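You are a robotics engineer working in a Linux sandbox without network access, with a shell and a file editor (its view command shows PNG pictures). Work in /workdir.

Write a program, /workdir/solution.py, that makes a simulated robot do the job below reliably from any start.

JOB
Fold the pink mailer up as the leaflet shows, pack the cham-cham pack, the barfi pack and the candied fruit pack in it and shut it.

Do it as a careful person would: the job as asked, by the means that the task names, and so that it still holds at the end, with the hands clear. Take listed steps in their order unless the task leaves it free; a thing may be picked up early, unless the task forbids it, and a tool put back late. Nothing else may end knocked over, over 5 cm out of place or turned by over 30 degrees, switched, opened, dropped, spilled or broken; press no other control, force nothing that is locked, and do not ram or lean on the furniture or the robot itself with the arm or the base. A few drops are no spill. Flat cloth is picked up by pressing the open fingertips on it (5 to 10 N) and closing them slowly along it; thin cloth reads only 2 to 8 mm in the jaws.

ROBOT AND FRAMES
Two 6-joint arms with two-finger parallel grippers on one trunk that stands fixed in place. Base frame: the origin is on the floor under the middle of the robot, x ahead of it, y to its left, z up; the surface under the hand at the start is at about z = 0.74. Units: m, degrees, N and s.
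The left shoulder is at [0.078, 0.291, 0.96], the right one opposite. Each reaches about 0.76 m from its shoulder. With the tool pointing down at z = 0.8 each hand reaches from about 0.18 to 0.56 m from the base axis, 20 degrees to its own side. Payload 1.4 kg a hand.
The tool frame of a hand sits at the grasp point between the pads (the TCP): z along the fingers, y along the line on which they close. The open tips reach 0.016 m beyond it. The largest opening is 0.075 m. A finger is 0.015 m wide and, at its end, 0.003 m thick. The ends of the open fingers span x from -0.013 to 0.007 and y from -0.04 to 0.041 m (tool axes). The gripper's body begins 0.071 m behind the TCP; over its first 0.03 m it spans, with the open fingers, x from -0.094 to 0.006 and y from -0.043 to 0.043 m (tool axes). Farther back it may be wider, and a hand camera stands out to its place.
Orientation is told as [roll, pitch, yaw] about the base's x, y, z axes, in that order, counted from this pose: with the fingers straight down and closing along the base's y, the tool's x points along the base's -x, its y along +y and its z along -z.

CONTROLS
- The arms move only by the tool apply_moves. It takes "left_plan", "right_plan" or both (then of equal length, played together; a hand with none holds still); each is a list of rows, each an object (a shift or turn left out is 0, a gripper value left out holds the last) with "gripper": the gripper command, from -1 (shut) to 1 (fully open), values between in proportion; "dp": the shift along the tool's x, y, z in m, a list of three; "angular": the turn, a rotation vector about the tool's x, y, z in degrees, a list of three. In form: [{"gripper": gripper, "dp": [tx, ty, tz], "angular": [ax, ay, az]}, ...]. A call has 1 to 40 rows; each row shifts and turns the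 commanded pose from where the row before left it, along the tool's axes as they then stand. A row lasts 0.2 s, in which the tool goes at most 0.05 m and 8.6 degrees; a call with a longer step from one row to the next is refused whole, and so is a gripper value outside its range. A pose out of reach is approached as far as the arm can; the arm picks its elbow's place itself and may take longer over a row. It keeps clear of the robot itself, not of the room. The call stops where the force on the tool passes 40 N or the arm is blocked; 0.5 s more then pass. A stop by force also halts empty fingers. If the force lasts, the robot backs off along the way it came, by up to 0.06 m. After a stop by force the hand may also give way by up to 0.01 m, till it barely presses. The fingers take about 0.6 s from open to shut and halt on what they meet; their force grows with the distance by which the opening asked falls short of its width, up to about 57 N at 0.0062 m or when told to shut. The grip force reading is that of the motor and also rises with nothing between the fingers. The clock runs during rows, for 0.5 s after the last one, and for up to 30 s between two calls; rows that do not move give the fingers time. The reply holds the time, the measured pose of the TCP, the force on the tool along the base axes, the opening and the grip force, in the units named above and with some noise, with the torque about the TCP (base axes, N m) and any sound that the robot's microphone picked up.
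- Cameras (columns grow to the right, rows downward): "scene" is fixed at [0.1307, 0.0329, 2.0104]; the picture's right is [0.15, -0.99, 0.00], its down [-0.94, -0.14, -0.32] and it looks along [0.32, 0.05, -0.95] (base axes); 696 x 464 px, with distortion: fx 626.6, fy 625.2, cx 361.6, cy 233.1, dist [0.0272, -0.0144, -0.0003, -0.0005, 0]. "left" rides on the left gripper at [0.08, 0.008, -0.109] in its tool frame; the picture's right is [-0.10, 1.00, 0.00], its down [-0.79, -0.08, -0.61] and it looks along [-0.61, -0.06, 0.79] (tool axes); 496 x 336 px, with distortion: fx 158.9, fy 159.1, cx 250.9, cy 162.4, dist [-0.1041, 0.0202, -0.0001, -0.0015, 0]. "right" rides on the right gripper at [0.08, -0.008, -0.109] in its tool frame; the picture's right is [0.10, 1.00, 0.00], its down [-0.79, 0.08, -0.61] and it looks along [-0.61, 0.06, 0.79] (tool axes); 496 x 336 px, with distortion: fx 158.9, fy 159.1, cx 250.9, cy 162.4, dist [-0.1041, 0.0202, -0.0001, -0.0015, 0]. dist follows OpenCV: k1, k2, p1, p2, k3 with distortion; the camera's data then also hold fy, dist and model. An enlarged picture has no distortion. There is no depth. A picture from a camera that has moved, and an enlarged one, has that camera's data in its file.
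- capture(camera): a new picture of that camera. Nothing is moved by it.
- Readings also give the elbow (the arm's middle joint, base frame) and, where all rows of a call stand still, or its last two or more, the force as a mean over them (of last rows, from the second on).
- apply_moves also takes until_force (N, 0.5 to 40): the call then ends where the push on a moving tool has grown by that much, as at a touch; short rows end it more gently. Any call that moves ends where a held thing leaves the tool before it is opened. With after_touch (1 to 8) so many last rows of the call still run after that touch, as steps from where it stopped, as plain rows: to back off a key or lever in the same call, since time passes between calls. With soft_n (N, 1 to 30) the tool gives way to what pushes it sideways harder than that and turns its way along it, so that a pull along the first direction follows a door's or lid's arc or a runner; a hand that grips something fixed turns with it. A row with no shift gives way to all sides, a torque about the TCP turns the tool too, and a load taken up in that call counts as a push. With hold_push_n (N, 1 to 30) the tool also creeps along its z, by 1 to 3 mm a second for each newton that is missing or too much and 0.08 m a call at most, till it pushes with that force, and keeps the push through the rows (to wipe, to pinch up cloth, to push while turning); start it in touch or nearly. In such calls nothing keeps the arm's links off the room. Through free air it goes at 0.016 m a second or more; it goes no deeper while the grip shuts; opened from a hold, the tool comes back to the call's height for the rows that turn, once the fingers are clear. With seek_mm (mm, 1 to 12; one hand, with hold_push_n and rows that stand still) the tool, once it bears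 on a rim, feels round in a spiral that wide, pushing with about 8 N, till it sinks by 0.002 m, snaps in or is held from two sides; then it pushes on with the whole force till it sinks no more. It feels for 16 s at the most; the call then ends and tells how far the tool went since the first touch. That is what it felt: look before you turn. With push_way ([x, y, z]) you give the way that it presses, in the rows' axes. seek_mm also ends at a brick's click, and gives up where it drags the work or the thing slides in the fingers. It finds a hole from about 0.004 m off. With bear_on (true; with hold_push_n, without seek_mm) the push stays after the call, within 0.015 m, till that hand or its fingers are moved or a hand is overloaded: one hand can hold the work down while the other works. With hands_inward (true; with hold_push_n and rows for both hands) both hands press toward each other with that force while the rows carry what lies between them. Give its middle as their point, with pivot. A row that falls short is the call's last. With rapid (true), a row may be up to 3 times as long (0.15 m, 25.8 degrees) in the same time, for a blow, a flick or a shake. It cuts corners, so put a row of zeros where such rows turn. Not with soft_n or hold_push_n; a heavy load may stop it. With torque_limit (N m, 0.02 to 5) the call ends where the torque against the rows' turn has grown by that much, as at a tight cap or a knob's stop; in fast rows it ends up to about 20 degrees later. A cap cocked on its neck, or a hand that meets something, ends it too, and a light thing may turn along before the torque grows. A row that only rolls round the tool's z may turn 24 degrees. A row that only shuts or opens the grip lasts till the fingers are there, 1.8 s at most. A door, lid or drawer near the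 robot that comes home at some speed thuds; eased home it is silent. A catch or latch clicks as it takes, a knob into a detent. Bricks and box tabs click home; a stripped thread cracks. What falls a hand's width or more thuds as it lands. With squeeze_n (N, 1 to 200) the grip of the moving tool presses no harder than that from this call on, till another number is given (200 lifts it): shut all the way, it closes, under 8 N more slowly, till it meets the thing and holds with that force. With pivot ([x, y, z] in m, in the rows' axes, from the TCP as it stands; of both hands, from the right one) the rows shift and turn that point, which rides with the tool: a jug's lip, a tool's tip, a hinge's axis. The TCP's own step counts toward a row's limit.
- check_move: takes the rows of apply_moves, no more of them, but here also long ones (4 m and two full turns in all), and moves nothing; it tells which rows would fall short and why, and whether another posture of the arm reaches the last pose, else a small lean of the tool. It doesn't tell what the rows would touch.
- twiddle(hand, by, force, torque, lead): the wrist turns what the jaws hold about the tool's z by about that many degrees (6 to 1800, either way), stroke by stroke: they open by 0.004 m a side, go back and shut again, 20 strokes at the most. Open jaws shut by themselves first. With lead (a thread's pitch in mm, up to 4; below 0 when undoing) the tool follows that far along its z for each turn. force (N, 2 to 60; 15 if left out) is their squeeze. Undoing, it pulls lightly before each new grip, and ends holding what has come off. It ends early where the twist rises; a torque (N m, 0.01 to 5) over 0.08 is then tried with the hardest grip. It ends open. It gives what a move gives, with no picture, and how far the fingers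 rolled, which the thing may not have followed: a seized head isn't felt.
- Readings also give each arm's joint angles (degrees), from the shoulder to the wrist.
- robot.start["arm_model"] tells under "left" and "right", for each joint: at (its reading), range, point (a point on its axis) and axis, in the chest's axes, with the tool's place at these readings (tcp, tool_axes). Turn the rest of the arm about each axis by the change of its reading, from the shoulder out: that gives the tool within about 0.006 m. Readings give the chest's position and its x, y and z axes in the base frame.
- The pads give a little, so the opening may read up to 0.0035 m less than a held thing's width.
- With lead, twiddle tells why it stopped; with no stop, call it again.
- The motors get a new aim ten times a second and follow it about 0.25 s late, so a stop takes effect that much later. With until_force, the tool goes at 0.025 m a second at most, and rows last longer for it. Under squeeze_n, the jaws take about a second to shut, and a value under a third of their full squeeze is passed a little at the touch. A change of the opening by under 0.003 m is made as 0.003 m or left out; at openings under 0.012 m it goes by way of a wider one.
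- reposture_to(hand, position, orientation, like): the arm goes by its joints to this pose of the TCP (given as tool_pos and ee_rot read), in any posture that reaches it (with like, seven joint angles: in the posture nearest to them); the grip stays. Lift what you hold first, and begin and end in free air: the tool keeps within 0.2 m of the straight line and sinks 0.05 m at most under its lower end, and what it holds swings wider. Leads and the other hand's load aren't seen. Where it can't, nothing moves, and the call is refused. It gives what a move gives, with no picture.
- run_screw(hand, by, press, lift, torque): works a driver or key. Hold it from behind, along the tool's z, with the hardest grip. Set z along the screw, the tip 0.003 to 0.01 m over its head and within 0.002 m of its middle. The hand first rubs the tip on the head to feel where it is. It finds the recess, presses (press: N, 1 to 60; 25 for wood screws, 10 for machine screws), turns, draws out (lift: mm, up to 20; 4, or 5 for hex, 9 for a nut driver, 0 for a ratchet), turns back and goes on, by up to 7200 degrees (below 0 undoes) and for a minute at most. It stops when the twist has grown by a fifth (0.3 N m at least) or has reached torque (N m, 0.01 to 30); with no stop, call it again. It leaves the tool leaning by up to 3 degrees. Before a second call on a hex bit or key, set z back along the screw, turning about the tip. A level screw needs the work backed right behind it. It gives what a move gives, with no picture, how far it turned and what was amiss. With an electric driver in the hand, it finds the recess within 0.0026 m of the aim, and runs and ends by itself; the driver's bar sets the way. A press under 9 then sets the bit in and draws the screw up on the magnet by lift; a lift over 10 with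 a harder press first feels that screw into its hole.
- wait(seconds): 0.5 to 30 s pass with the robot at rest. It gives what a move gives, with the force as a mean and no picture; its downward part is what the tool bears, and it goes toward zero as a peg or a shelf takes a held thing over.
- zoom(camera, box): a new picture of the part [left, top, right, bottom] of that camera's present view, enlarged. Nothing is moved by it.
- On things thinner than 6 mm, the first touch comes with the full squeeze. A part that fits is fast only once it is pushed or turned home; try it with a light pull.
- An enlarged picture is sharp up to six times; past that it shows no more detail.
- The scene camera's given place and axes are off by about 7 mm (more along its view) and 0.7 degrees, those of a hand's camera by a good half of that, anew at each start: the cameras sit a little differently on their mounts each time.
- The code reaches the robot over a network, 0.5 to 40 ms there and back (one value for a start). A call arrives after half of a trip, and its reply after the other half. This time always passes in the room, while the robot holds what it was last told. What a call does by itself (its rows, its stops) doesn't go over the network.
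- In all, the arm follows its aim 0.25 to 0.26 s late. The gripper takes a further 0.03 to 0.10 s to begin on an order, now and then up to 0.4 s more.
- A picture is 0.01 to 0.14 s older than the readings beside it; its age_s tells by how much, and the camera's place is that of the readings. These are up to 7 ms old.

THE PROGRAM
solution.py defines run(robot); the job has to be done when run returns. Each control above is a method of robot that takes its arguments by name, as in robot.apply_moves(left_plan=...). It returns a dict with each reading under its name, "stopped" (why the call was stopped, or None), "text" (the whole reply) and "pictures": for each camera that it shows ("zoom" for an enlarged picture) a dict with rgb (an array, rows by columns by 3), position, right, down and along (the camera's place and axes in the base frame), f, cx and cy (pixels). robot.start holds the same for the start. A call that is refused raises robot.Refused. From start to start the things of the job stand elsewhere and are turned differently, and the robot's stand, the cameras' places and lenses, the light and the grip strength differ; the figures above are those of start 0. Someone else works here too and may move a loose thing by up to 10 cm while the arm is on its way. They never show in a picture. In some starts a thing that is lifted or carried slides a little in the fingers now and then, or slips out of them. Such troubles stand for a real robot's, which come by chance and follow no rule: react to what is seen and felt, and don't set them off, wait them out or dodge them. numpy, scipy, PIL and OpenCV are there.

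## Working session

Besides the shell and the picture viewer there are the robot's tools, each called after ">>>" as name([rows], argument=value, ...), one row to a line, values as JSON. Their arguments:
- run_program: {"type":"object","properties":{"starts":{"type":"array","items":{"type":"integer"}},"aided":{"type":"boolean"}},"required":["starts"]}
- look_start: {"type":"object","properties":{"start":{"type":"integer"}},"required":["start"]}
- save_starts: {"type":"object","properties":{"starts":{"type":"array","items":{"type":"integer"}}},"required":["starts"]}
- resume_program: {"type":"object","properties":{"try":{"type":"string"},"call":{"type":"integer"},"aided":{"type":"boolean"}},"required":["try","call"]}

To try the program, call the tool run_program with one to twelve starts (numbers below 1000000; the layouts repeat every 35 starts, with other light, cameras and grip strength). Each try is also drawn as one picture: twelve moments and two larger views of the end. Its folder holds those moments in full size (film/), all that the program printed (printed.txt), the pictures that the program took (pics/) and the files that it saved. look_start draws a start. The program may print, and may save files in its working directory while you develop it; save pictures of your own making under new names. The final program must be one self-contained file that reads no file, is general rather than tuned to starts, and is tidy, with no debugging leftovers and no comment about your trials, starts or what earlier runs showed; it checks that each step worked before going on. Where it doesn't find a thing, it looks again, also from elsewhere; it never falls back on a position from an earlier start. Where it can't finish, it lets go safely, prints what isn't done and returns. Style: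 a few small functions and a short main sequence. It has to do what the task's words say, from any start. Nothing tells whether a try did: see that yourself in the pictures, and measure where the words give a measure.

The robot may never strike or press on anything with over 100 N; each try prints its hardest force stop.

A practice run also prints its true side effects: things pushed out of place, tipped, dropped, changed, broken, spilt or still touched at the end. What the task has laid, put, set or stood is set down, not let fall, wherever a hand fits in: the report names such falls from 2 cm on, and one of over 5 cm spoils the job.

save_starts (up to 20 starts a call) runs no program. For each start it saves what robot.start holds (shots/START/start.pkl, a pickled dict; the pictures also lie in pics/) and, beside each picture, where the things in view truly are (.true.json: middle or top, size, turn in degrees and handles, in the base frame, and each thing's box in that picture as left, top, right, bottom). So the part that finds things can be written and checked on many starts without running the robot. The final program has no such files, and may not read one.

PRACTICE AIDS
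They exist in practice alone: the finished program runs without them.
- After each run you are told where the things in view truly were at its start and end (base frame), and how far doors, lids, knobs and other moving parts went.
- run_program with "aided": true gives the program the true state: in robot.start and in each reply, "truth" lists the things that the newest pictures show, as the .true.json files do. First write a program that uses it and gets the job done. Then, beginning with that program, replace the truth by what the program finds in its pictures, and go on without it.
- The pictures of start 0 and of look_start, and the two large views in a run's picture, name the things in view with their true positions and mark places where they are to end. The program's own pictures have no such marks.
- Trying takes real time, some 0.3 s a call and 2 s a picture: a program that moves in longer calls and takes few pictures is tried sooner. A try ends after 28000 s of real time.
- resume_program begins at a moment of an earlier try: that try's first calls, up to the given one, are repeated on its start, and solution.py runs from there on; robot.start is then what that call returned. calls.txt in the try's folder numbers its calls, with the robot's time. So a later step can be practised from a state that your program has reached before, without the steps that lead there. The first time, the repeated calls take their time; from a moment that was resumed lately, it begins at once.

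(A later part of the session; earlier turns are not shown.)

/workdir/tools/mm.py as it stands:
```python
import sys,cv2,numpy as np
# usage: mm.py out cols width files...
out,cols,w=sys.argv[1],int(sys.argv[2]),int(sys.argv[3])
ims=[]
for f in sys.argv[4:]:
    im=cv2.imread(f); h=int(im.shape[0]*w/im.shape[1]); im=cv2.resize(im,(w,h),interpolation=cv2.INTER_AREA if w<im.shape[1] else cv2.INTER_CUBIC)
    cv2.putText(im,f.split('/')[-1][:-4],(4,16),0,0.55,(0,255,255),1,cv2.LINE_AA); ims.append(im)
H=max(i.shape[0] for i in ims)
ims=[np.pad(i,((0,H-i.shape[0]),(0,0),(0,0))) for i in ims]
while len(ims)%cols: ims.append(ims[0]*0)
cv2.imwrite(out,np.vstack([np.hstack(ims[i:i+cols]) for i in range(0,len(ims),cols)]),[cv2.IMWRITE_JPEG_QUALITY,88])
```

```bash
cd /workdir; ls; wc -l src/*.py dev/*.py tools/*
```

```text
__pycache__
dev
pics
runs
shots
solution.py
src
start0
tools
view
  308 src/a_core.py
   98 src/b_model.py
  135 src/c_calib.py
   28 dev/e1.py
   22 dev/e10.py
   18 dev/e11.py
   21 dev/e12.py
   18 dev/e13.py
   10 dev/e14.py
   11 dev/e15.py
   20 dev/e2.py
   13 dev/e3.py
    9 dev/e4.py
   11 dev/e5.py
   20 dev/e6.py
   12 dev/e7.py
   17 dev/e8.py
   18 dev/e9.py
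   59 dev/hooks.py
   21 dev/kin.py
   60 dev/lib0.py
   55 tools/a1.py
   34 tools/a2.py
    3 tools/build.sh
   15 tools/geo.py
   11 tools/hp.py
    5 tools/last.sh
   23 tools/maps.py
   11 tools/mm.py
   12 tools/mont.py
   54 tools/off.py
   11 tools/rect.py
   13 tools/summ.py
 1176 total
```

```bash
cd /workdir; cat src/a_core.py
```

```text
"""Fold the pink mailer, pack the three packs in it and shut it.

Lengths are in millimetres and angles in degrees. A pose is a 4 x 4 matrix. The mailer's own frame has its
origin under the middle of its floor, u along the long side, v toward the lid and z up.
"""
import cv2
import numpy as np
from scipy.ndimage import map_coordinates
from scipy.optimize import least_squares
from scipy.spatial.transform import Rotation

TABLE = 740.0
CARD = 3.0
TIP = 16.0
JOINTS = [0, 1, 3, 4, 5, 6]
X, Y, Z = np.eye(3)


class Failed(Exception):
    """A step did not work out."""


# ---------------------------------------------------------------- poses

def rot(vector):
    return cv2.Rodrigues(np.radians(np.asarray(vector, float)))[0]


def rot_vector(matrix):
    return np.degrees(Rotation.from_matrix(matrix[:3, :3]).as_rotvec())


def pose(position=(0, 0, 0), rotation=np.eye(3)):
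    result = np.eye(4)
    result[:3, :3], result[:3, 3] = rotation, position
    return result


def turn_about(point, vector):
    rotation = rot(vector)
    return pose(point - rotation @ point, rotation)


def nudge(six):
    return pose(six[:3], rot(six[3:]))


def inverse(frame):
    return pose(-frame[:3, :3].T @ frame[:3, 3], frame[:3, :3].T)


def place(frame, points):
    return np.asarray(points, float) @ frame[:3, :3].T + frame[:3, 3]


def unit(vector):
    vector = np.asarray(vector, float)
    return vector / (np.linalg.norm(vector, axis=-1, keepdims=True) + 1e-12)


def blend(a, b, share):
    return pose(a[:3, 3] + share * (b[:3, 3] - a[:3, 3]),
                rot(share * rot_vector(b[:3, :3] @ a[:3, :3].T)) @ a[:3, :3])


def aim(position, fingers, camera):
    """Pose of the fingertips with the fingers along one direction and the camera's stick toward another."""
    z = unit(fingers)
    y = unit(np.cross(z, camera))
    return pose(position, np.column_stack([np.cross(y, z), y, z]))


def heading(angle):
    return np.array([np.cos(np.radians(angle)), np.sin(np.radians(angle)), 0])


def wrap(angle):
    return (angle + 180) % 360 - 180


def gap(a, b):
    return np.linalg.norm(a[:3, 3] - b[:3, 3]), np.linalg.norm(rot_vector(a[:3, :3] @ b[:3, :3].T))


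# ---------------------------------------------------------------- arms

class Hand:
    """One arm: its kinematics, its calibration and what it was last told."""

    def __init__(self, start, name):
        model = start["arm_model"][name]
        chest = np.array(start["chest position"])
        self.name, self.side = name, 1 if name == "left" else -1
        self.zero, self.range = np.array(model["at"])[JOINTS], np.array(model["range"])[JOINTS]
        self.range[2, 0] = 18
        self.points = 1000 * (np.array(model["point"])[JOINTS] + chest)
        self.axes = unit(np.array(model["axis"])[JOINTS])
        self.tool = pose(1000 * (model["tcp"] + chest), Rotation.from_matrix(np.array(model["tool_axes"]).T).as_matrix())
        self.offsets, self.base = np.zeros(6), np.eye(4)
        self.lead, self.load, self.doubt, self.grip = np.zeros(6), np.zeros(6), 0.5, 1.0
        self.read(start)
        self.goal, self.command = self.q.copy(), self.reading
        self.mount = inverse(self.tips()) @ camera_pose(start["pictures"][name])

    def read(self, reply):
        rotation = Rotation.from_euler("xyz", reply[self.name + "_ee_rot"], degrees=True).as_matrix()
        self.reading = pose(1000 * np.array(reply[self.name + "_tool_pos"]), rotation @ np.diag([-1, 1, -1]))
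        self.q = self.solve(self.reading, np.array(reply[self.name + "_joint angles"])[JOINTS])[0]
        self.width = 1000 * reply[self.name + "_gripper_width"]
        self.force = np.array(reply[self.name + "_ft_force"])

    def chain(self, q):
        """Tool pose, joint points and joint axes as the motors reckon them."""
        frame, points, axes = np.eye(4), [], []
        for point, axis, angle in zip(self.points, self.axes, q - self.zero):
            points.append(place(frame, point))
            axes.append(frame[:3, :3] @ axis)
            frame = frame @ turn_about(point, axis * angle)
        return frame @ self.tool, np.array(points), np.array(axes)

    def solve(self, target, q):
        """Joint angles for a tool pose, and by how much they miss it."""
        for _ in range(40):
            tool, points, axes = self.chain(q)
            error = np.r_[target[:3, 3] - tool[:3, 3], 2 * rot_vector(target[:3, :3] @ tool[:3, :3].T)]
            miss = np.linalg.norm(error)
            if miss < 0.03:
                break
            jacobian = np.vstack([np.radians(np.cross(axes, tool[:3, 3] - points)).T, 2 * axes.T])
            step = np.linalg.solve(jacobian.T @ jacobian + (0.005 + 0.02 * miss) * np.eye(6), jacobian.T @ error)
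            q = np.clip(q + step, *self.range.T)
        return q, miss

    def tips(self, q=None):
        """True pose of the point between the fingertips."""
        return self.base @ self.chain((self.q if q is None else q) + self.offsets)[0] @ pose(TIP * Z)

    def joints_for(self, tips, q):
        q, miss = self.solve(inverse(self.base) @ tips @ pose(-TIP * Z), q + self.offsets)
        return q - self.offsets, miss

    def friction(self, q):
        """How far each joint trails its aim."""
        points = self.chain(q)[1]
        reach = np.linalg.norm((points[4] - points[0])[:2])
        return np.array([0.31, 0.25 + reach / 700, 0.42, 0.2, 0.48, 0.43])

    def give(self, q, load):
        """How far each joint gives way when the fingertips exert a force (N) and a torque (N m)."""
        tool, points, axes = self.chain(q)
        levers = np.cross(axes, place(tool, TIP * Z) - points) / 1000
        return np.degrees((levers @ load[:3] + axes @ load[3:]) / STIFFNESS)

    def commands(self, path):
        """Tool poses to command so that the soft joints follow a path of fingertip poses and loads."""
        result, q, lead = [], self.goal, self.lead
        for target, load in path:
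            new, miss = self.joints_for(target, q)
            if miss > 6:
                raise Failed(f"the {self.name} hand cannot reach {target[:3, 3].round()}")
            lead, q = np.clip(lead + (new - q) / 0.12, -1, 1), new
            aimed = np.clip(q + lead * self.friction(q) - SAG + self.give(q, load), *self.range.T)
            result.append((self.chain(aimed)[0], q, lead, load))
        return result

    def resync(self):
        """After a move through free air, correct the record of the commanded pose by where the arm came to rest."""
        implied = self.chain(self.q + self.lead * self.friction(self.q) - SAG)[0]
        self.command = blend(self.command, implied, self.doubt)
        self.doubt = max(0.15, self.doubt / (1 + self.doubt))


SAG = np.array([0, 0.05, 0.3, 0.1, 0, 0])
STIFFNESS = np.array([80, 80, 80, 10, 10, 10])


def camera_pose(picture):
    axes = np.column_stack([picture["right"], picture["down"], picture["along"]])
    return pose(1000 * np.array(picture["position"]), Rotation.from_matrix(axes).as_matrix())


def row_between(a, b):
    step = inverse(a) @ b
    return {"dp": (step[:3, 3] / 1000).tolist(), "angular": rot_vector(step).tolist()}


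class Rig:
    """The robot with both hands and its cameras."""

    def __init__(self, robot):
        self.robot = robot
        self.left, self.right = self.hands = Hand(robot.start, "left"), Hand(robot.start, "right")
        self.scene = camera_pose(robot.start["pictures"]["scene"])
        self.lenses = {name: {k: v for k, v in p.items() if k != "rgb"} for name, p in robot.start["pictures"].items()}
        self.reply = None

    def move(self, plans, step=25.0, grip=None, rest=0, free=False, **options):
        """Lead hands through stations, at so many mm a row; plans maps a hand to a station or to a list of them.

        A station is a fingertip pose, or a pair of such a pose and the load that the hand is to exert there.
        """
        def station(item):
            target, load = item if isinstance(item, tuple) else (item, ())
            return target, np.r_[load, np.zeros(6)][:6]

        plans = {h: [(h.tips(h.goal), h.load)] + [station(s) for s in (p if isinstance(p, list) else [p])]
                 for h, p in plans.items()}
        length = max(map(len, plans.values()))
        plans = {h: p + p[-1:] * (length - len(p)) for h, p in plans.items()}
        paths = {h: [] for h in plans}
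        for i in range(1, length):
            gaps = np.array([[*gap(p[i - 1][0], p[i][0]), np.linalg.norm(p[i][1] - p[i - 1][1])] for p in plans.values()])
            count = max(1, int(np.ceil((gaps / [step, min(7, step), 2.5]).max() - 0.01)))
            for hand, p in plans.items():
                (a, load_a), (b, load_b) = p[i - 1:i + 1]
                paths[hand] += [(blend(a, b, t), load_a + t * (load_b - load_a)) for t in np.arange(1, count + 1) / count]
        for hand, opening in (grip or {}).items():
            hand.grip = opening / 37.5 - 1
        done = self.play(self.in_short_rows({h: h.commands(p + p[-1:] * rest) for h, p in paths.items()}), **options)
        if done and free:
            for hand in plans:
                hand.resync()
        return done

    @staticmethod
    def in_short_rows(commands):
        rows = {hand: [] for hand in commands}
        last = {hand: hand.command for hand in commands}
        for steps in zip(*commands.values()):
            gaps = np.array([gap(last[hand], s[0]) for hand, s in zip(commands, steps)]).max(0)
            count = int(max(gaps[0] / 48, gaps[1] / 8.3)) + 1
            for hand, (target, *state) in zip(commands, steps):
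                rows[hand] += [(blend(last[hand], target, (k + 1) / count), *state) for k in range(count)]
                last[hand] = target
        return rows

    def play(self, rows, **options):
        """Send the rows; returns False if the robot stopped them."""
        for first in range(0, len(next(iter(rows.values()))), 40):
            plans = {}
            for hand, steps in rows.items():
                part = steps[first:first + 40]
                poses = [hand.command] + [s[0] for s in part]
                plans[hand.name + "_plan"] = [dict(row_between(a, b), gripper=hand.grip) for a, b in zip(poses, poses[1:])]
                hand.command, hand.goal, hand.lead, hand.load = part[-1]
            self.reply = self.robot.apply_moves(**plans, **options)
            for hand in self.hands:
                hand.read(self.reply)
            short = [hand for hand in rows if self.reply["stopped"] or f"{hand.name} hand out of reach" in self.reply["text"]]
            for hand in short:
                hand.command, hand.goal, hand.doubt = hand.reading, hand.q, 1.0
                hand.lead, hand.load = np.zeros((2, 6))
            if short:
                return False
        return True

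    def view(self, hand=None, centre=None, radius=None):
        """A new picture of a hand's camera or of the scene camera, enlarged about a point if one is given."""
        name = hand.name if hand else "scene"
        frame = hand.tips() @ hand.mount if hand else self.scene
        if centre is None:
            return View(self.robot.capture(camera=name)["pictures"][name], frame, hand)
        lens = self.lenses[name]
        size = np.array([696, 464] if hand is None else [496, 336])
        half = np.minimum(size / size[1] * radius * lens["f"] / np.linalg.norm(centre - frame[:3, 3]), size / 2)
        middle = np.clip(project(lens, frame, [centre])[0], half, size - half)
        box = [int(b) for b in np.r_[middle - half, middle + half]]
        return View(self.robot.zoom(camera=name, box=box)["pictures"]["zoom"], frame, hand)


# ---------------------------------------------------------------- pictures

def project(lens, frame, points):
    local = place(inverse(frame), points)
    x, y = (local[..., i] / np.maximum(local[..., 2], 1) for i in (0, 1))
    if "dist" in lens:
        k1, k2, p1, p2 = lens["dist"][:4]
        r = np.minimum(x * x + y * y, 9)
        f = 1 + k1 * r + k2 * r * r
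        x, y = x * f + 2 * p1 * x * y + p2 * (r + 2 * x * x), y * f + p1 * (r + 2 * y * y) + 2 * p2 * x * y
    return np.stack([lens["cx"] + lens["f"] * x, lens["cy"] + lens.get("fy", lens["f"]) * y], -1)


class View:
    """A picture with the pose of its camera."""

    def __init__(self, picture, frame, hand=None):
        self.lens = {k: v for k, v in picture.items() if k != "rgb"}
        self.frame, self.hand = frame, hand
        self.q = None if hand is None else hand.q.copy()
        self.rgb = np.asarray(picture["rgb"])[..., :3]

    def project(self, points, frame=None):
        return project(self.lens, self.frame if frame is None else frame, points)

    def sample(self, pixels, blur=0.6):
        """Colours at pixels; NaN outside the picture."""
        image = cv2.GaussianBlur(self.rgb.astype(np.float32), (0, 0), blur)
        where = [pixels[..., 1], pixels[..., 0]]
        return np.stack([map_coordinates(image[..., i], where, order=1, cval=np.nan) for i in range(3)], -1)


def magenta(colours):
    return (colours[..., 0] + colours[..., 2]) / 2 - colours[..., 1]


def pinkness(colours):
    return magenta(colours) / (colours.mean(-1) + 25)
```

```bash
cd /workdir; cat src/b_model.py; cat src/c_calib.py
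```

```text
# ---------------------------------------------------------------- the mailer

def panels():
    """Name -> (parent, a point of the crease, its axis, outline) in the flat blank, parents first."""
    def both(half):
        return half + [(-u, v) for u, v in half[::-1]]

    ear = [(85, 55), (130, 55), (133.5, 59), (133.5, 92.3), (109, 106.7), (85, 107.4)]
    result = {
        "floor": (None, (0, 0), X, both([(88.3, -51.5), (88.3, 51.5)])),
        "front": ("floor", (0, -51.5), -X, both([(4, -99.6), (8.8, -103.5), (10.5, -109.3), (86, -109.3), (86, -51.5)])),
        "back": ("floor", (0, 51.5), X, both([(86, 51.5), (86, 110)])),
        "lid": ("back", (0, 109.5), X, both([(78, 110), (78, 209.5)])),
        "flap": ("lid", (0, 209), X, both([(73, 209.5), (73, 242), (70.3, 252), (63, 259.6), (53, 262.3)])),
    }
    for s in (1, -1):
        def side(outline):
            return [(s * u, v) for u, v in outline[::s]]

        result.update({
            ("front ear", s): ("front", (s * 85, 0), -s * Y, side([(u, -v) for u, v in ear[::-1]])),
            ("back ear", s): ("back", (s * 85, 0), -s * Y, side(ear)),
            ("wing", s): ("lid", (s * 76.7, 0), -s * Y, side(
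                [(78, 112.7), (93, 118), (106.5, 130), (126.5, 155.7), (126.5, 186.3), (78, 203.3)])),
            ("outer", s): ("floor", (s * 88.3, 0), -s * Y, side([(88.3, -53), (147, -53), (147, 53), (88.3, 53)])),
            ("top", s): (("outer", s), (s * 146.4, 0), -s * Y, side([(147, -49.2), (153.2, -49), (153.2, 49), (147, 49.2)])),
            ("inner", s): (("top", s), (s * 153.2, 0), -s * Y, side([(153.2, -49), (210.6, -46.3), (210.6, 46.3), (153.2, 49)])),
        })
    return {name: (parent, np.array([*point, CARD / 2]), axis, np.array(outline, float))
            for name, (parent, point, axis, outline) in result.items()}


PANELS = panels()


def inside(outline, points):
    """Which of the points lie in the polygon."""
    (ax, ay), (bx, by) = outline.T, np.roll(outline, -1, 0).T
    x, y = points[..., 0, None], points[..., 1, None]
    crossing = ((ay > y) != (by > y)) & (x < ax + (y - ay) * (bx - ax) / (by - ay + 1e-9))
    return crossing.sum(-1) % 2 == 1


def on_blank(points):
    return np.any([inside(outline, points) for *_, outline in PANELS.values()], 0)


def rim(outline, spacing):
    """Points along a polygon's sides, clear of the corners, with their outward normals."""
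    points, normals = [], []
    for a, b in zip(outline, np.roll(outline, -1, 0)):
        length = np.linalg.norm(b - a)
        if length > 6:
            along = (b - a) / length
            for t in np.linspace(2.5, length - 2.5, int(length / spacing) + 1):
                points.append([*(a + t * along), 0])
                normals.append([along[1], -along[0], 0])
    return np.array(points), np.array(normals)


def blank_rim():
    points, normals = (np.vstack(part) for part in zip(*(rim(p[3], 5) for p in PANELS.values())))
    free = ~on_blank(points + 4 * normals) & ~on_blank(points + 1.5 * normals)
    return points[free] + CARD * Z, normals[free]


BLANK_RIM = blank_rim()


def on_table(x, y, angle):
    return pose([x, y, TABLE], rot(angle * Z))


def angle_of(frame):
    return np.degrees(np.arctan2(frame[1, 0], frame[0, 0]))


class Box:
    """Where the mailer stands and how far each crease is folded."""

    def __init__(self, frame, angles=None):
        self.frame, self.angles = frame, dict(dict.fromkeys(PANELS, 0.0), **{}) | (angles or {})

    def bent(self, angles):
        return Box(self.frame, self.angles | angles)

    def panel(self, name):
        """Pose that takes a panel from its place in the flat blank to where it is now."""
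        parent, point, axis, _ = PANELS[name]
        return self.frame if parent is None else self.panel(parent) @ turn_about(point, axis * self.angles[name])

    def at(self, point, name="floor"):
        return place(self.panel(name), point)

    def way(self, vector, name="floor"):
        return self.panel(name)[:3, :3] @ np.asarray(vector, float)


# ---------------------------------------------------------------- finding the flat blank, calibration

def table_grid(cell, x=(100, 900), y=(-650, 650), height=CARD):
    xs, ys = np.meshgrid(np.arange(*x, cell), np.arange(*y, cell))
    return np.dstack([xs, ys, np.full(xs.shape, TABLE + height)])


def search_blank(views):
    """Coarse pose of the flat blank and the share of it that is seen pink."""
    grid = table_grid(5)
    pink, wood = np.zeros((2, *grid.shape[:2]), bool)
    for view in views:
        colours = np.nan_to_num(view.sample(view.project(grid)))
        pink |= (pinkness(colours) > 0.06) & (colours.mean(-1) > 55) & (colours[..., 0] > colours[..., 1] + 8)
        wood |= (colours[..., 0] - colours[..., 2] > 15) & (pinkness(colours) < 0.02)
    evidence = np.where(pink, 1, np.where(wood, -1, -0.1)).astype(np.float32)
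    local = table_grid(5, (-300, 301), (-300, 301))[..., :2]
    flat = on_blank(local).astype(np.float32)
    area = flat.sum()
    flat = flat * 1.5 - 0.5 * cv2.dilate(flat, np.ones((7, 7)))
    best = (-np.inf, None)
    for angle in range(0, 360, 3):
        template = cv2.warpAffine(flat, cv2.getRotationMatrix2D((60, 60), -angle, 1), flat.shape)
        score = cv2.filter2D(evidence, -1, template, borderType=cv2.BORDER_CONSTANT)
        cell = np.unravel_index(score.argmax(), score.shape)
        best = max(best, (score[cell] / area, on_table(*grid[cell][:2], angle)), key=lambda b: b[0])
    return best[1], best[0]


def across(view, points, normals, frame=None):
    """Pixels of edge points and the outward unit normals of the edges in the picture."""
    pixels = view.project(points, frame)
    along = unit(view.project(points + np.cross(Z, normals), frame) - pixels)
    return pixels, np.stack([-along[:, 1], along[:, 0]], 1)


def pink_edges(view, pixels, normals, reach):
    """Where pink ends along each normal, and whether it does."""
    steps = np.arange(-reach - 3, reach + 3.1, 0.5)
    colours = np.nan_to_num(view.sample(pixels[:, None] + steps[:, None] * normals[:, None]))
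    level, pink = magenta(colours), pinkness(colours)
    valid = (pink[:, :-12] > 0.06) & (pink[:, 12:] < 0.04) & (colours[:, 12:].mean(-1) > 50)
    drop = (level[:, 4:-8] - level[:, 8:-4]) * np.exp(-0.3 * (steps[6:-6] / reach) ** 2)
    rows, peak = np.arange(len(pixels)), np.clip((drop * valid).argmax(1), 1, drop.shape[1] - 2)
    a, b, c = (drop[rows, peak + k] for k in (-1, 0, 1))
    shift = steps[6:-6][peak] + np.clip(0.25 * (a - c) / np.minimum(a + c - 2 * b, -1e-6), -0.5, 0.5)
    return pixels + shift[:, None] * normals, valid[rows, peak] & (b > 5)


def locate_camera(view, blank, reaches=(22, 16, 12, 8, 5, 3, 3)):
    """Pose of a camera that makes the flat blank's outline fit its picture, or None."""
    points, normals = place(blank, BLANK_RIM[0]), BLANK_RIM[1] @ blank[:3, :3].T
    six = np.zeros(6)
    for reach in reaches:
        pixels, ways = across(view, points, normals, view.frame @ nudge(six))
        found, good = pink_edges(view, pixels, ways, reach)
        if good.sum() < 70:
            return None

        def misfit(six):
            offsets = view.project(points[good], view.frame @ nudge(six)) - found[good]
            return np.r_[(offsets * ways[good]).sum(1), six[:3] / 50, six[3:] / 10]

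        fit = least_squares(misfit, six, loss="cauchy", f_scale=reach / 6, x_scale=[5, 5, 5, 1, 1, 1])
        six = fit.x
    return view.frame @ nudge(six) if np.median(np.abs(fit.fun)) < 0.5 else None


def fit_arms(rig, sightings, blank):
    """Joint offsets, bases and camera mounts that explain where the hand cameras saw the blank."""
    given = [(hand.offsets, hand.base, hand.mount) for hand in rig.hands]
    spread = np.r_[[30, 30, 5], np.tile([1, 1, 1, 2, 3, 4, 3, 3, 2, .3, .3, .01, 4, 4, 4, .4, .4, .4], 2)]

    def adopt(values):
        for hand, (offsets, base, mount), own in zip(rig.hands, given, values[3:].reshape(2, 18)):
            hand.offsets, hand.mount = offsets + own[:6], mount @ nudge(own[12:])
            hand.base = pose(own[6:9]) @ turn_about(hand.points[0], own[9:12]) @ base
        return blank @ pose([*values[:2], 0], rot(values[2] * Z))

    def misfit(values):
        moved, errors = adopt(values), [values / spread]
        for hand, q, seen in sightings:
            error = inverse(hand.tips(q)) @ moved @ seen @ inverse(hand.mount)
            errors += [error[:3, 3] / 0.7, rot_vector(error) / 0.2]
        return np.concatenate(errors)

    fit = least_squares(misfit, np.zeros(len(spread)), loss="soft_l1", f_scale=1.5, x_scale=spread, ftol=1e-4)
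    return adopt(fit.x), np.median(np.abs(fit.fun[len(spread):]))


def viewpoints(hand, blank):
    """Varied poses from which a hand's camera sees the blank, all on the hand's own side."""
    centre, result = place(blank, [0, 50, 0]), []
    for forward, sideways, height, roll, pitch, yaw in [
            (20, 130, 150, 10, 0, 0), (-40, 120, 110, 40, -10, 50), (40, 130, 100, 35, -25, -40),
            (-50, 160, 170, 5, 10, -70), (-60, 100, 120, 15, -30, -15), (10, 135, 90, 0, -15, 75),
            (60, 170, 140, 45, 5, 10), (0, 130, 100, 20, 12, 35)]:
        s = hand.side
        position = [np.clip(centre[0] + forward, 300, 500), np.clip(centre[1], -80, 80) + s * sideways, TABLE + height]
        target = pose(position, rot(-s * roll * X) @ rot(pitch * Y) @ rot(-s * yaw * Z) @ aim(Z, -Z, -X)[:3, :3])
        while hand.joints_for(target, hand.goal)[1] > 1 or hand.joints_for(target, hand.goal)[0][2] < 25:
            target = blend(target, ready(hand), 0.15)
        result.append(target)
    return result


def ready(hand):
    return aim([330, hand.side * 230, TABLE + 170], -Z, -X)


def aside(hand):
    return aim([250, hand.side * 420, TABLE + 230], -Z, -X)


def calibrate(rig):
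    """Find the flat blank and use it to calibrate both arms and all cameras; returns its pose."""
    rig.move({hand: aside(hand) for hand in rig.hands}, step=40, free=True)
    for _ in range(3):
        blank, score = search_blank([rig.view()])
        before = locate_camera(rig.view(None, place(blank, [0, 60, 0]), 270), blank)
        sightings = []
        for left, right in zip(*(viewpoints(hand, blank) for hand in rig.hands)):
            rig.move({rig.left: left, rig.right: right}, step=35, rest=1, free=True)
            for hand in rig.hands:
                seen = locate_camera(rig.view(hand), blank)
                if seen is not None:
                    sightings.append((hand, hand.q, inverse(blank) @ seen))
        rig.move({hand: aside(hand) for hand in rig.hands}, step=40, free=True)
        after = locate_camera(rig.view(None, place(blank, [0, 60, 0]), 270), blank)
        moved, misfit = fit_arms(rig, sightings, blank)
        print("calib", score, len(sightings), misfit, gap(before, after))
        rig.scene = moved @ inverse(blank) @ after
        return moved
```

```bash
cd /workdir; cat dev/hooks.py; cat tools/off.py; cat tools/build.sh; cat tools/last.sh; cat dev/e15.py
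```

```text
# ---- dev hooks
import pickle, json, time, os, builtins, traceback
np.set_printoptions(precision=1, suppress=True, linewidth=200)
_log = open('log.txt', 'w') if 'NOLOG' not in globals() else None
def print(*a, **k):
    builtins.print(*[round(x, 2) if isinstance(x, float) else x for x in a], **k, file=_log, flush=True)
SHORT = {'front wall': 'F', 'back wall': 'B', 'lid': 'L', 'tuck flap': 'T'}
for _s in ('left', 'right'):
    for _n, _k in (('front ear', 'fe'), ('back ear', 'be'), ('lid wing', 'w'), ('outer wall', 'o'), ('wall top', 't'), ('inner wall', 'i')):
        SHORT[f'{_s} {_n}'] = _s[0] + _k
class Spy:
    """counts calls, keeps truth"""
    def __init__(s, robot, n=0):
        s._r = robot; s.start = robot.start; s.Refused = robot.Refused; s.n = n; s.truth = {}; s.fresh = {}; s.clock = 0; s.note(robot.start)
    def note(s, r):
        s.fresh = {t['name'].replace('pink mailer ', ''): t for t in r.get('truth') or []}; s.truth.update(s.fresh)
        s.clock = r.get('clock', s.clock)
        if r.get('stopped'): print('  STOP', s.n, r['stopped'][:160])
        for line in r.get('text', '').split('\n'):
            if any(w in line.lower() for w in ('sound', 'click', 'thud', 'short', 'heard')): print('  TEXT', s.n, line[:200])
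    def __getattr__(s, name):
        if name.startswith('_'): raise AttributeError(name)
        def f(**k):
            s.n += 1
            r = getattr(s._r, name)(**k); s.note(r); return r
        return f
def tr(rig):
    f = rig.robot.fresh; m = f.get('pink mailer')
    return (f"[{m['centre'][0]*1000:.0f} {m['centre'][1]*1000:.0f} {m['centre'][2]*1000:.0f} y{m['yaw']:.0f} t{m['tilt']}] " if m else '') + ' '.join(f"{SHORT[n]}{t['now']:.0f}" for n, t in f.items() if n in SHORT)
def st(rig, tag='', box=None, hands=None):
    out = f'#{rig.robot.n} {tag} '
    for h in hands or rig.hands:
        p = h.tips()[:3, 3]; e = p - h.tips(h.goal)[:3, 3]
        if box is not None: p = place(inverse(box), p); e = e @ box[:3, :3]
        out += f'{h.name[0]}{p} e{e} r{gap(h.tips(), h.tips(h.goal))[1]:.1f} w{h.width:.0f} '
    print(out + tr(rig))
def save(rig, tag, *more):
    r = rig.robot; rig.robot = None; rp = rig.reply; rig.reply = None
    pickle.dump((r.n, r.truth, [dict(h.__dict__) for h in rig.hands], {k: v for k, v in rig.__dict__.items() if k not in ('left', 'right', 'hands')}, more), open(f'ck_{tag}.pkl', 'wb'))
    rig.robot = r; rig.reply = rp
    print('CHECKPOINT', tag, 'call', r.n, 't', r.clock)
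def load(robot, path):
    n, truth, hs, d, more = pickle.load(open('/workdir/runs/' + path, 'rb'))
    rig = Rig.__new__(Rig); rig.__dict__.update(d); rig.hands = (Hand.__new__(Hand), Hand.__new__(Hand))
    for h, v in zip(rig.hands, hs): h.load = np.zeros(6); h.__dict__.update(v)
    rig.left, rig.right = rig.hands; rig.robot = Spy(robot, n); rig.robot.truth = truth
    return (rig, *more)
def run(robot):
    t0 = time.time()
    try: exp(robot)
    except Exception: print(traceback.format_exc())
    print('real', time.time() - t0, 'cpu', time.process_time())
def tilt(deg, az):
    return -Z*np.cos(np.radians(deg)) + heading(az)*np.sin(np.radians(deg))
def lower(p, fingers, cam, w):
    T = aim(p, fingers, cam)
    return T @ pose(np.sign(T[2, 1]) * w / 2 * Y)
# offline: exec sources, load a checkpoint without robot
NOLOG=1
import glob
exec(''.join(open(f).read() for f in sorted(glob.glob('/workdir/src/*.py')))+open('/workdir/dev/hooks.py').read())
del print
class Dummy:
    start={}; Refused=Exception
def offline(path='008_start34/ck_cal.pkl'): return load(Dummy(),path)
def _seg(a,b,n): return np.linspace(a,b,n)
def hand_points(w):
    P=[];tag=[]
    def add(p,t): p=np.reshape(p,(-1,3)); P.append(p); tag.extend([t]*len(p))
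    for s in(1,-1):
        for z in np.arange(0,-69,-4.):
            rear=np.interp(-z,[0,50,61,68],[-5.5,-52,-70,-95]); th=np.interp(-z,[0,25,68],[2.5,6.5,24])
            for x in np.linspace(6.3,rear,int((6.3-rear)/8)+2):
                f=1 if x>-15 else 0.5
                add([[x,s*w/2,z],[x,s*(w/2+th*f),z]],'tip' if z>-13 else 'finger')
    g=lambda xs,ys,zs: np.stack(np.meshgrid(xs,ys,zs),-1)
    add(g(_seg(-96,6.5,9),_seg(-w/2-36,w/2+36,8),[-68,-78]),'carriage')
    add(g(_seg(-96,6.5,9),_seg(-42,42,7),[-78,-102]),'body')
    for z in range(-110,-200,-15): add([[-44+29*np.cos(a),29*np.sin(a),z] for a in np.arange(0,6.28,.6)],'motor')
    add(g(_seg(-15,80,9),[0],[-138]),'stick'); add(g([72,102],[-20,20],[-122,-150]),'camera')
    return np.vstack(P),np.array(tag)
def arm_points(h,q,w):
    P,t=hand_points(w); P=place(h.tips(q),P)
    _,pts,ax=h.chain(q+h.offsets); pts=place(h.base,pts); S=[];sph=np.array([[1,0,0],[-1,0,0],[0,1,0],[0,-1,0],[0,0,1],[0,0,-1]])
    for c,r in [(pts[4]+ax[4]*d,32) for d in(-60,-30,0,25)]+[(pts[3],38)]+[(p,32) for p in _seg(pts[3],pts[2],7)]: S.append(c+r*sph)
    S=np.vstack(S); return np.vstack([P,S]),np.r_[t,['wrist']*len(S)]
def panel_gap(box,name,P):
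    l=place(inverse(box.panel(name)),P); o=PANELS[name][3]; a,b=o,np.roll(o,-1,0); d=b-a
    t=np.clip(((l[:,None,:2]-a)*d).sum(-1)/(d*d).sum(-1),0,1); e=np.linalg.norm(l[:,None,:2]-a-t[...,None]*d,axis=-1).min(1)*~inside(o,l)
    return np.hypot(e,np.maximum(abs(l[:,2]-1.5)-1.5,0))
from scipy.spatial import cKDTree
def check(tag,box,items,skip=(),near=8):
    """items: {hand:(pose,w)}"""
    out=f'{tag}:'; A={}
    for h,(T,w) in items.items():
        h.range[2,0]=18
        q,m=h.joints_for(T,h.goal)
        if m>1: q,m=min((h.joints_for(T,s) for s in(h.zero,np.array([0,30,100,0,90,0.]))),key=lambda r:r[1])
        if m<1: h.goal=q
        P,t=A[h]=arm_points(h,q,w); out+=f' {h.name[0]}{q.round().astype(int).tolist()}'+(f' MISS{m:.0f}' if m>1 else '')
        body=t!='tip'; z=P[body,2]-TABLE; i=z.argmin()
        if t[body][i]!='finger' and z[i]<40: out+=f' table:{t[body][i]}{z[i]:.0f}'
        mid=(abs(P[:,1])<260)&(P[:,2]<1000)
        if P[mid,0].min()<190: out+=f' trunk x{P[mid,0].min():.0f}'
        for n in PANELS:
            if n in skip: continue
            d=panel_gap(box,n,P[body]); i=d.argmin()
            if d[i]<near: out+=f' {n}:{t[body][i]}{d[i]:.0f}'
    if len(A)==2:
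        (P,t),(Q,u)=A.values(); d,j=cKDTree(Q).query(P); i=d.argmin(); out+=f' hands {t[i]}/{u[j[i]]} {d[i]:.0f}'
    print(out.replace("'",''))
#!/bin/bash
# build.sh <exp file>: dev build
cd /workdir; cat src/*.py dev/hooks.py $1 > solution.py; python3 -m py_compile solution.py
#!/bin/bash
# last.sh [cols width first]: log of the last run and a montage of its pictures
cd /workdir; R=$(ls -d runs/* | tail -1); echo $R; cat $R/log.txt
[ -n "$1" ] && python3 tools/mm.py view/a.jpg $1 $2 $(ls $R/pics/*.png | grep -v '/000_' | tail -n ${3:-12})
exit 0
def exp(robot):
    rig,B=load(robot,'008_start34/ck_cal.pkl'); L,R=rig.hands
    for w,t,N,step in((0,0,5,25),(40,0,5,8),(0,25,5,8),(30,25,5,8),(0,0,5,3)):
        def at(s,d,z): return lower(place(B,[-s*100,80,z])+d*X,tilt(t,-90*s),-X,w)
        m=rig.robot.fresh.get('pink mailer')
        rig.move({h:at(h.side,0,25) for h in rig.hands},grip={L:w,R:w},rest=2,free=True)
        rig.move({h:[at(h.side,0,3),(at(h.side,0,3),-N*Z)] for h in rig.hands},step=8); st(rig,f'down {w} {t} {N} {step}',B)
        for d,f in((-40,-1),(0,1)):
            F=-N*Z+X*N*0.65*f
            rig.move({h:[(at(h.side,-40-d,3),F),(at(h.side,d,3),F)] for h in rig.hands},step=step); st(rig,f'{d}',B)
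        rig.move({h:[at(h.side,0,3),at(h.side,0,25)] for h in rig.hands},step=8)
```

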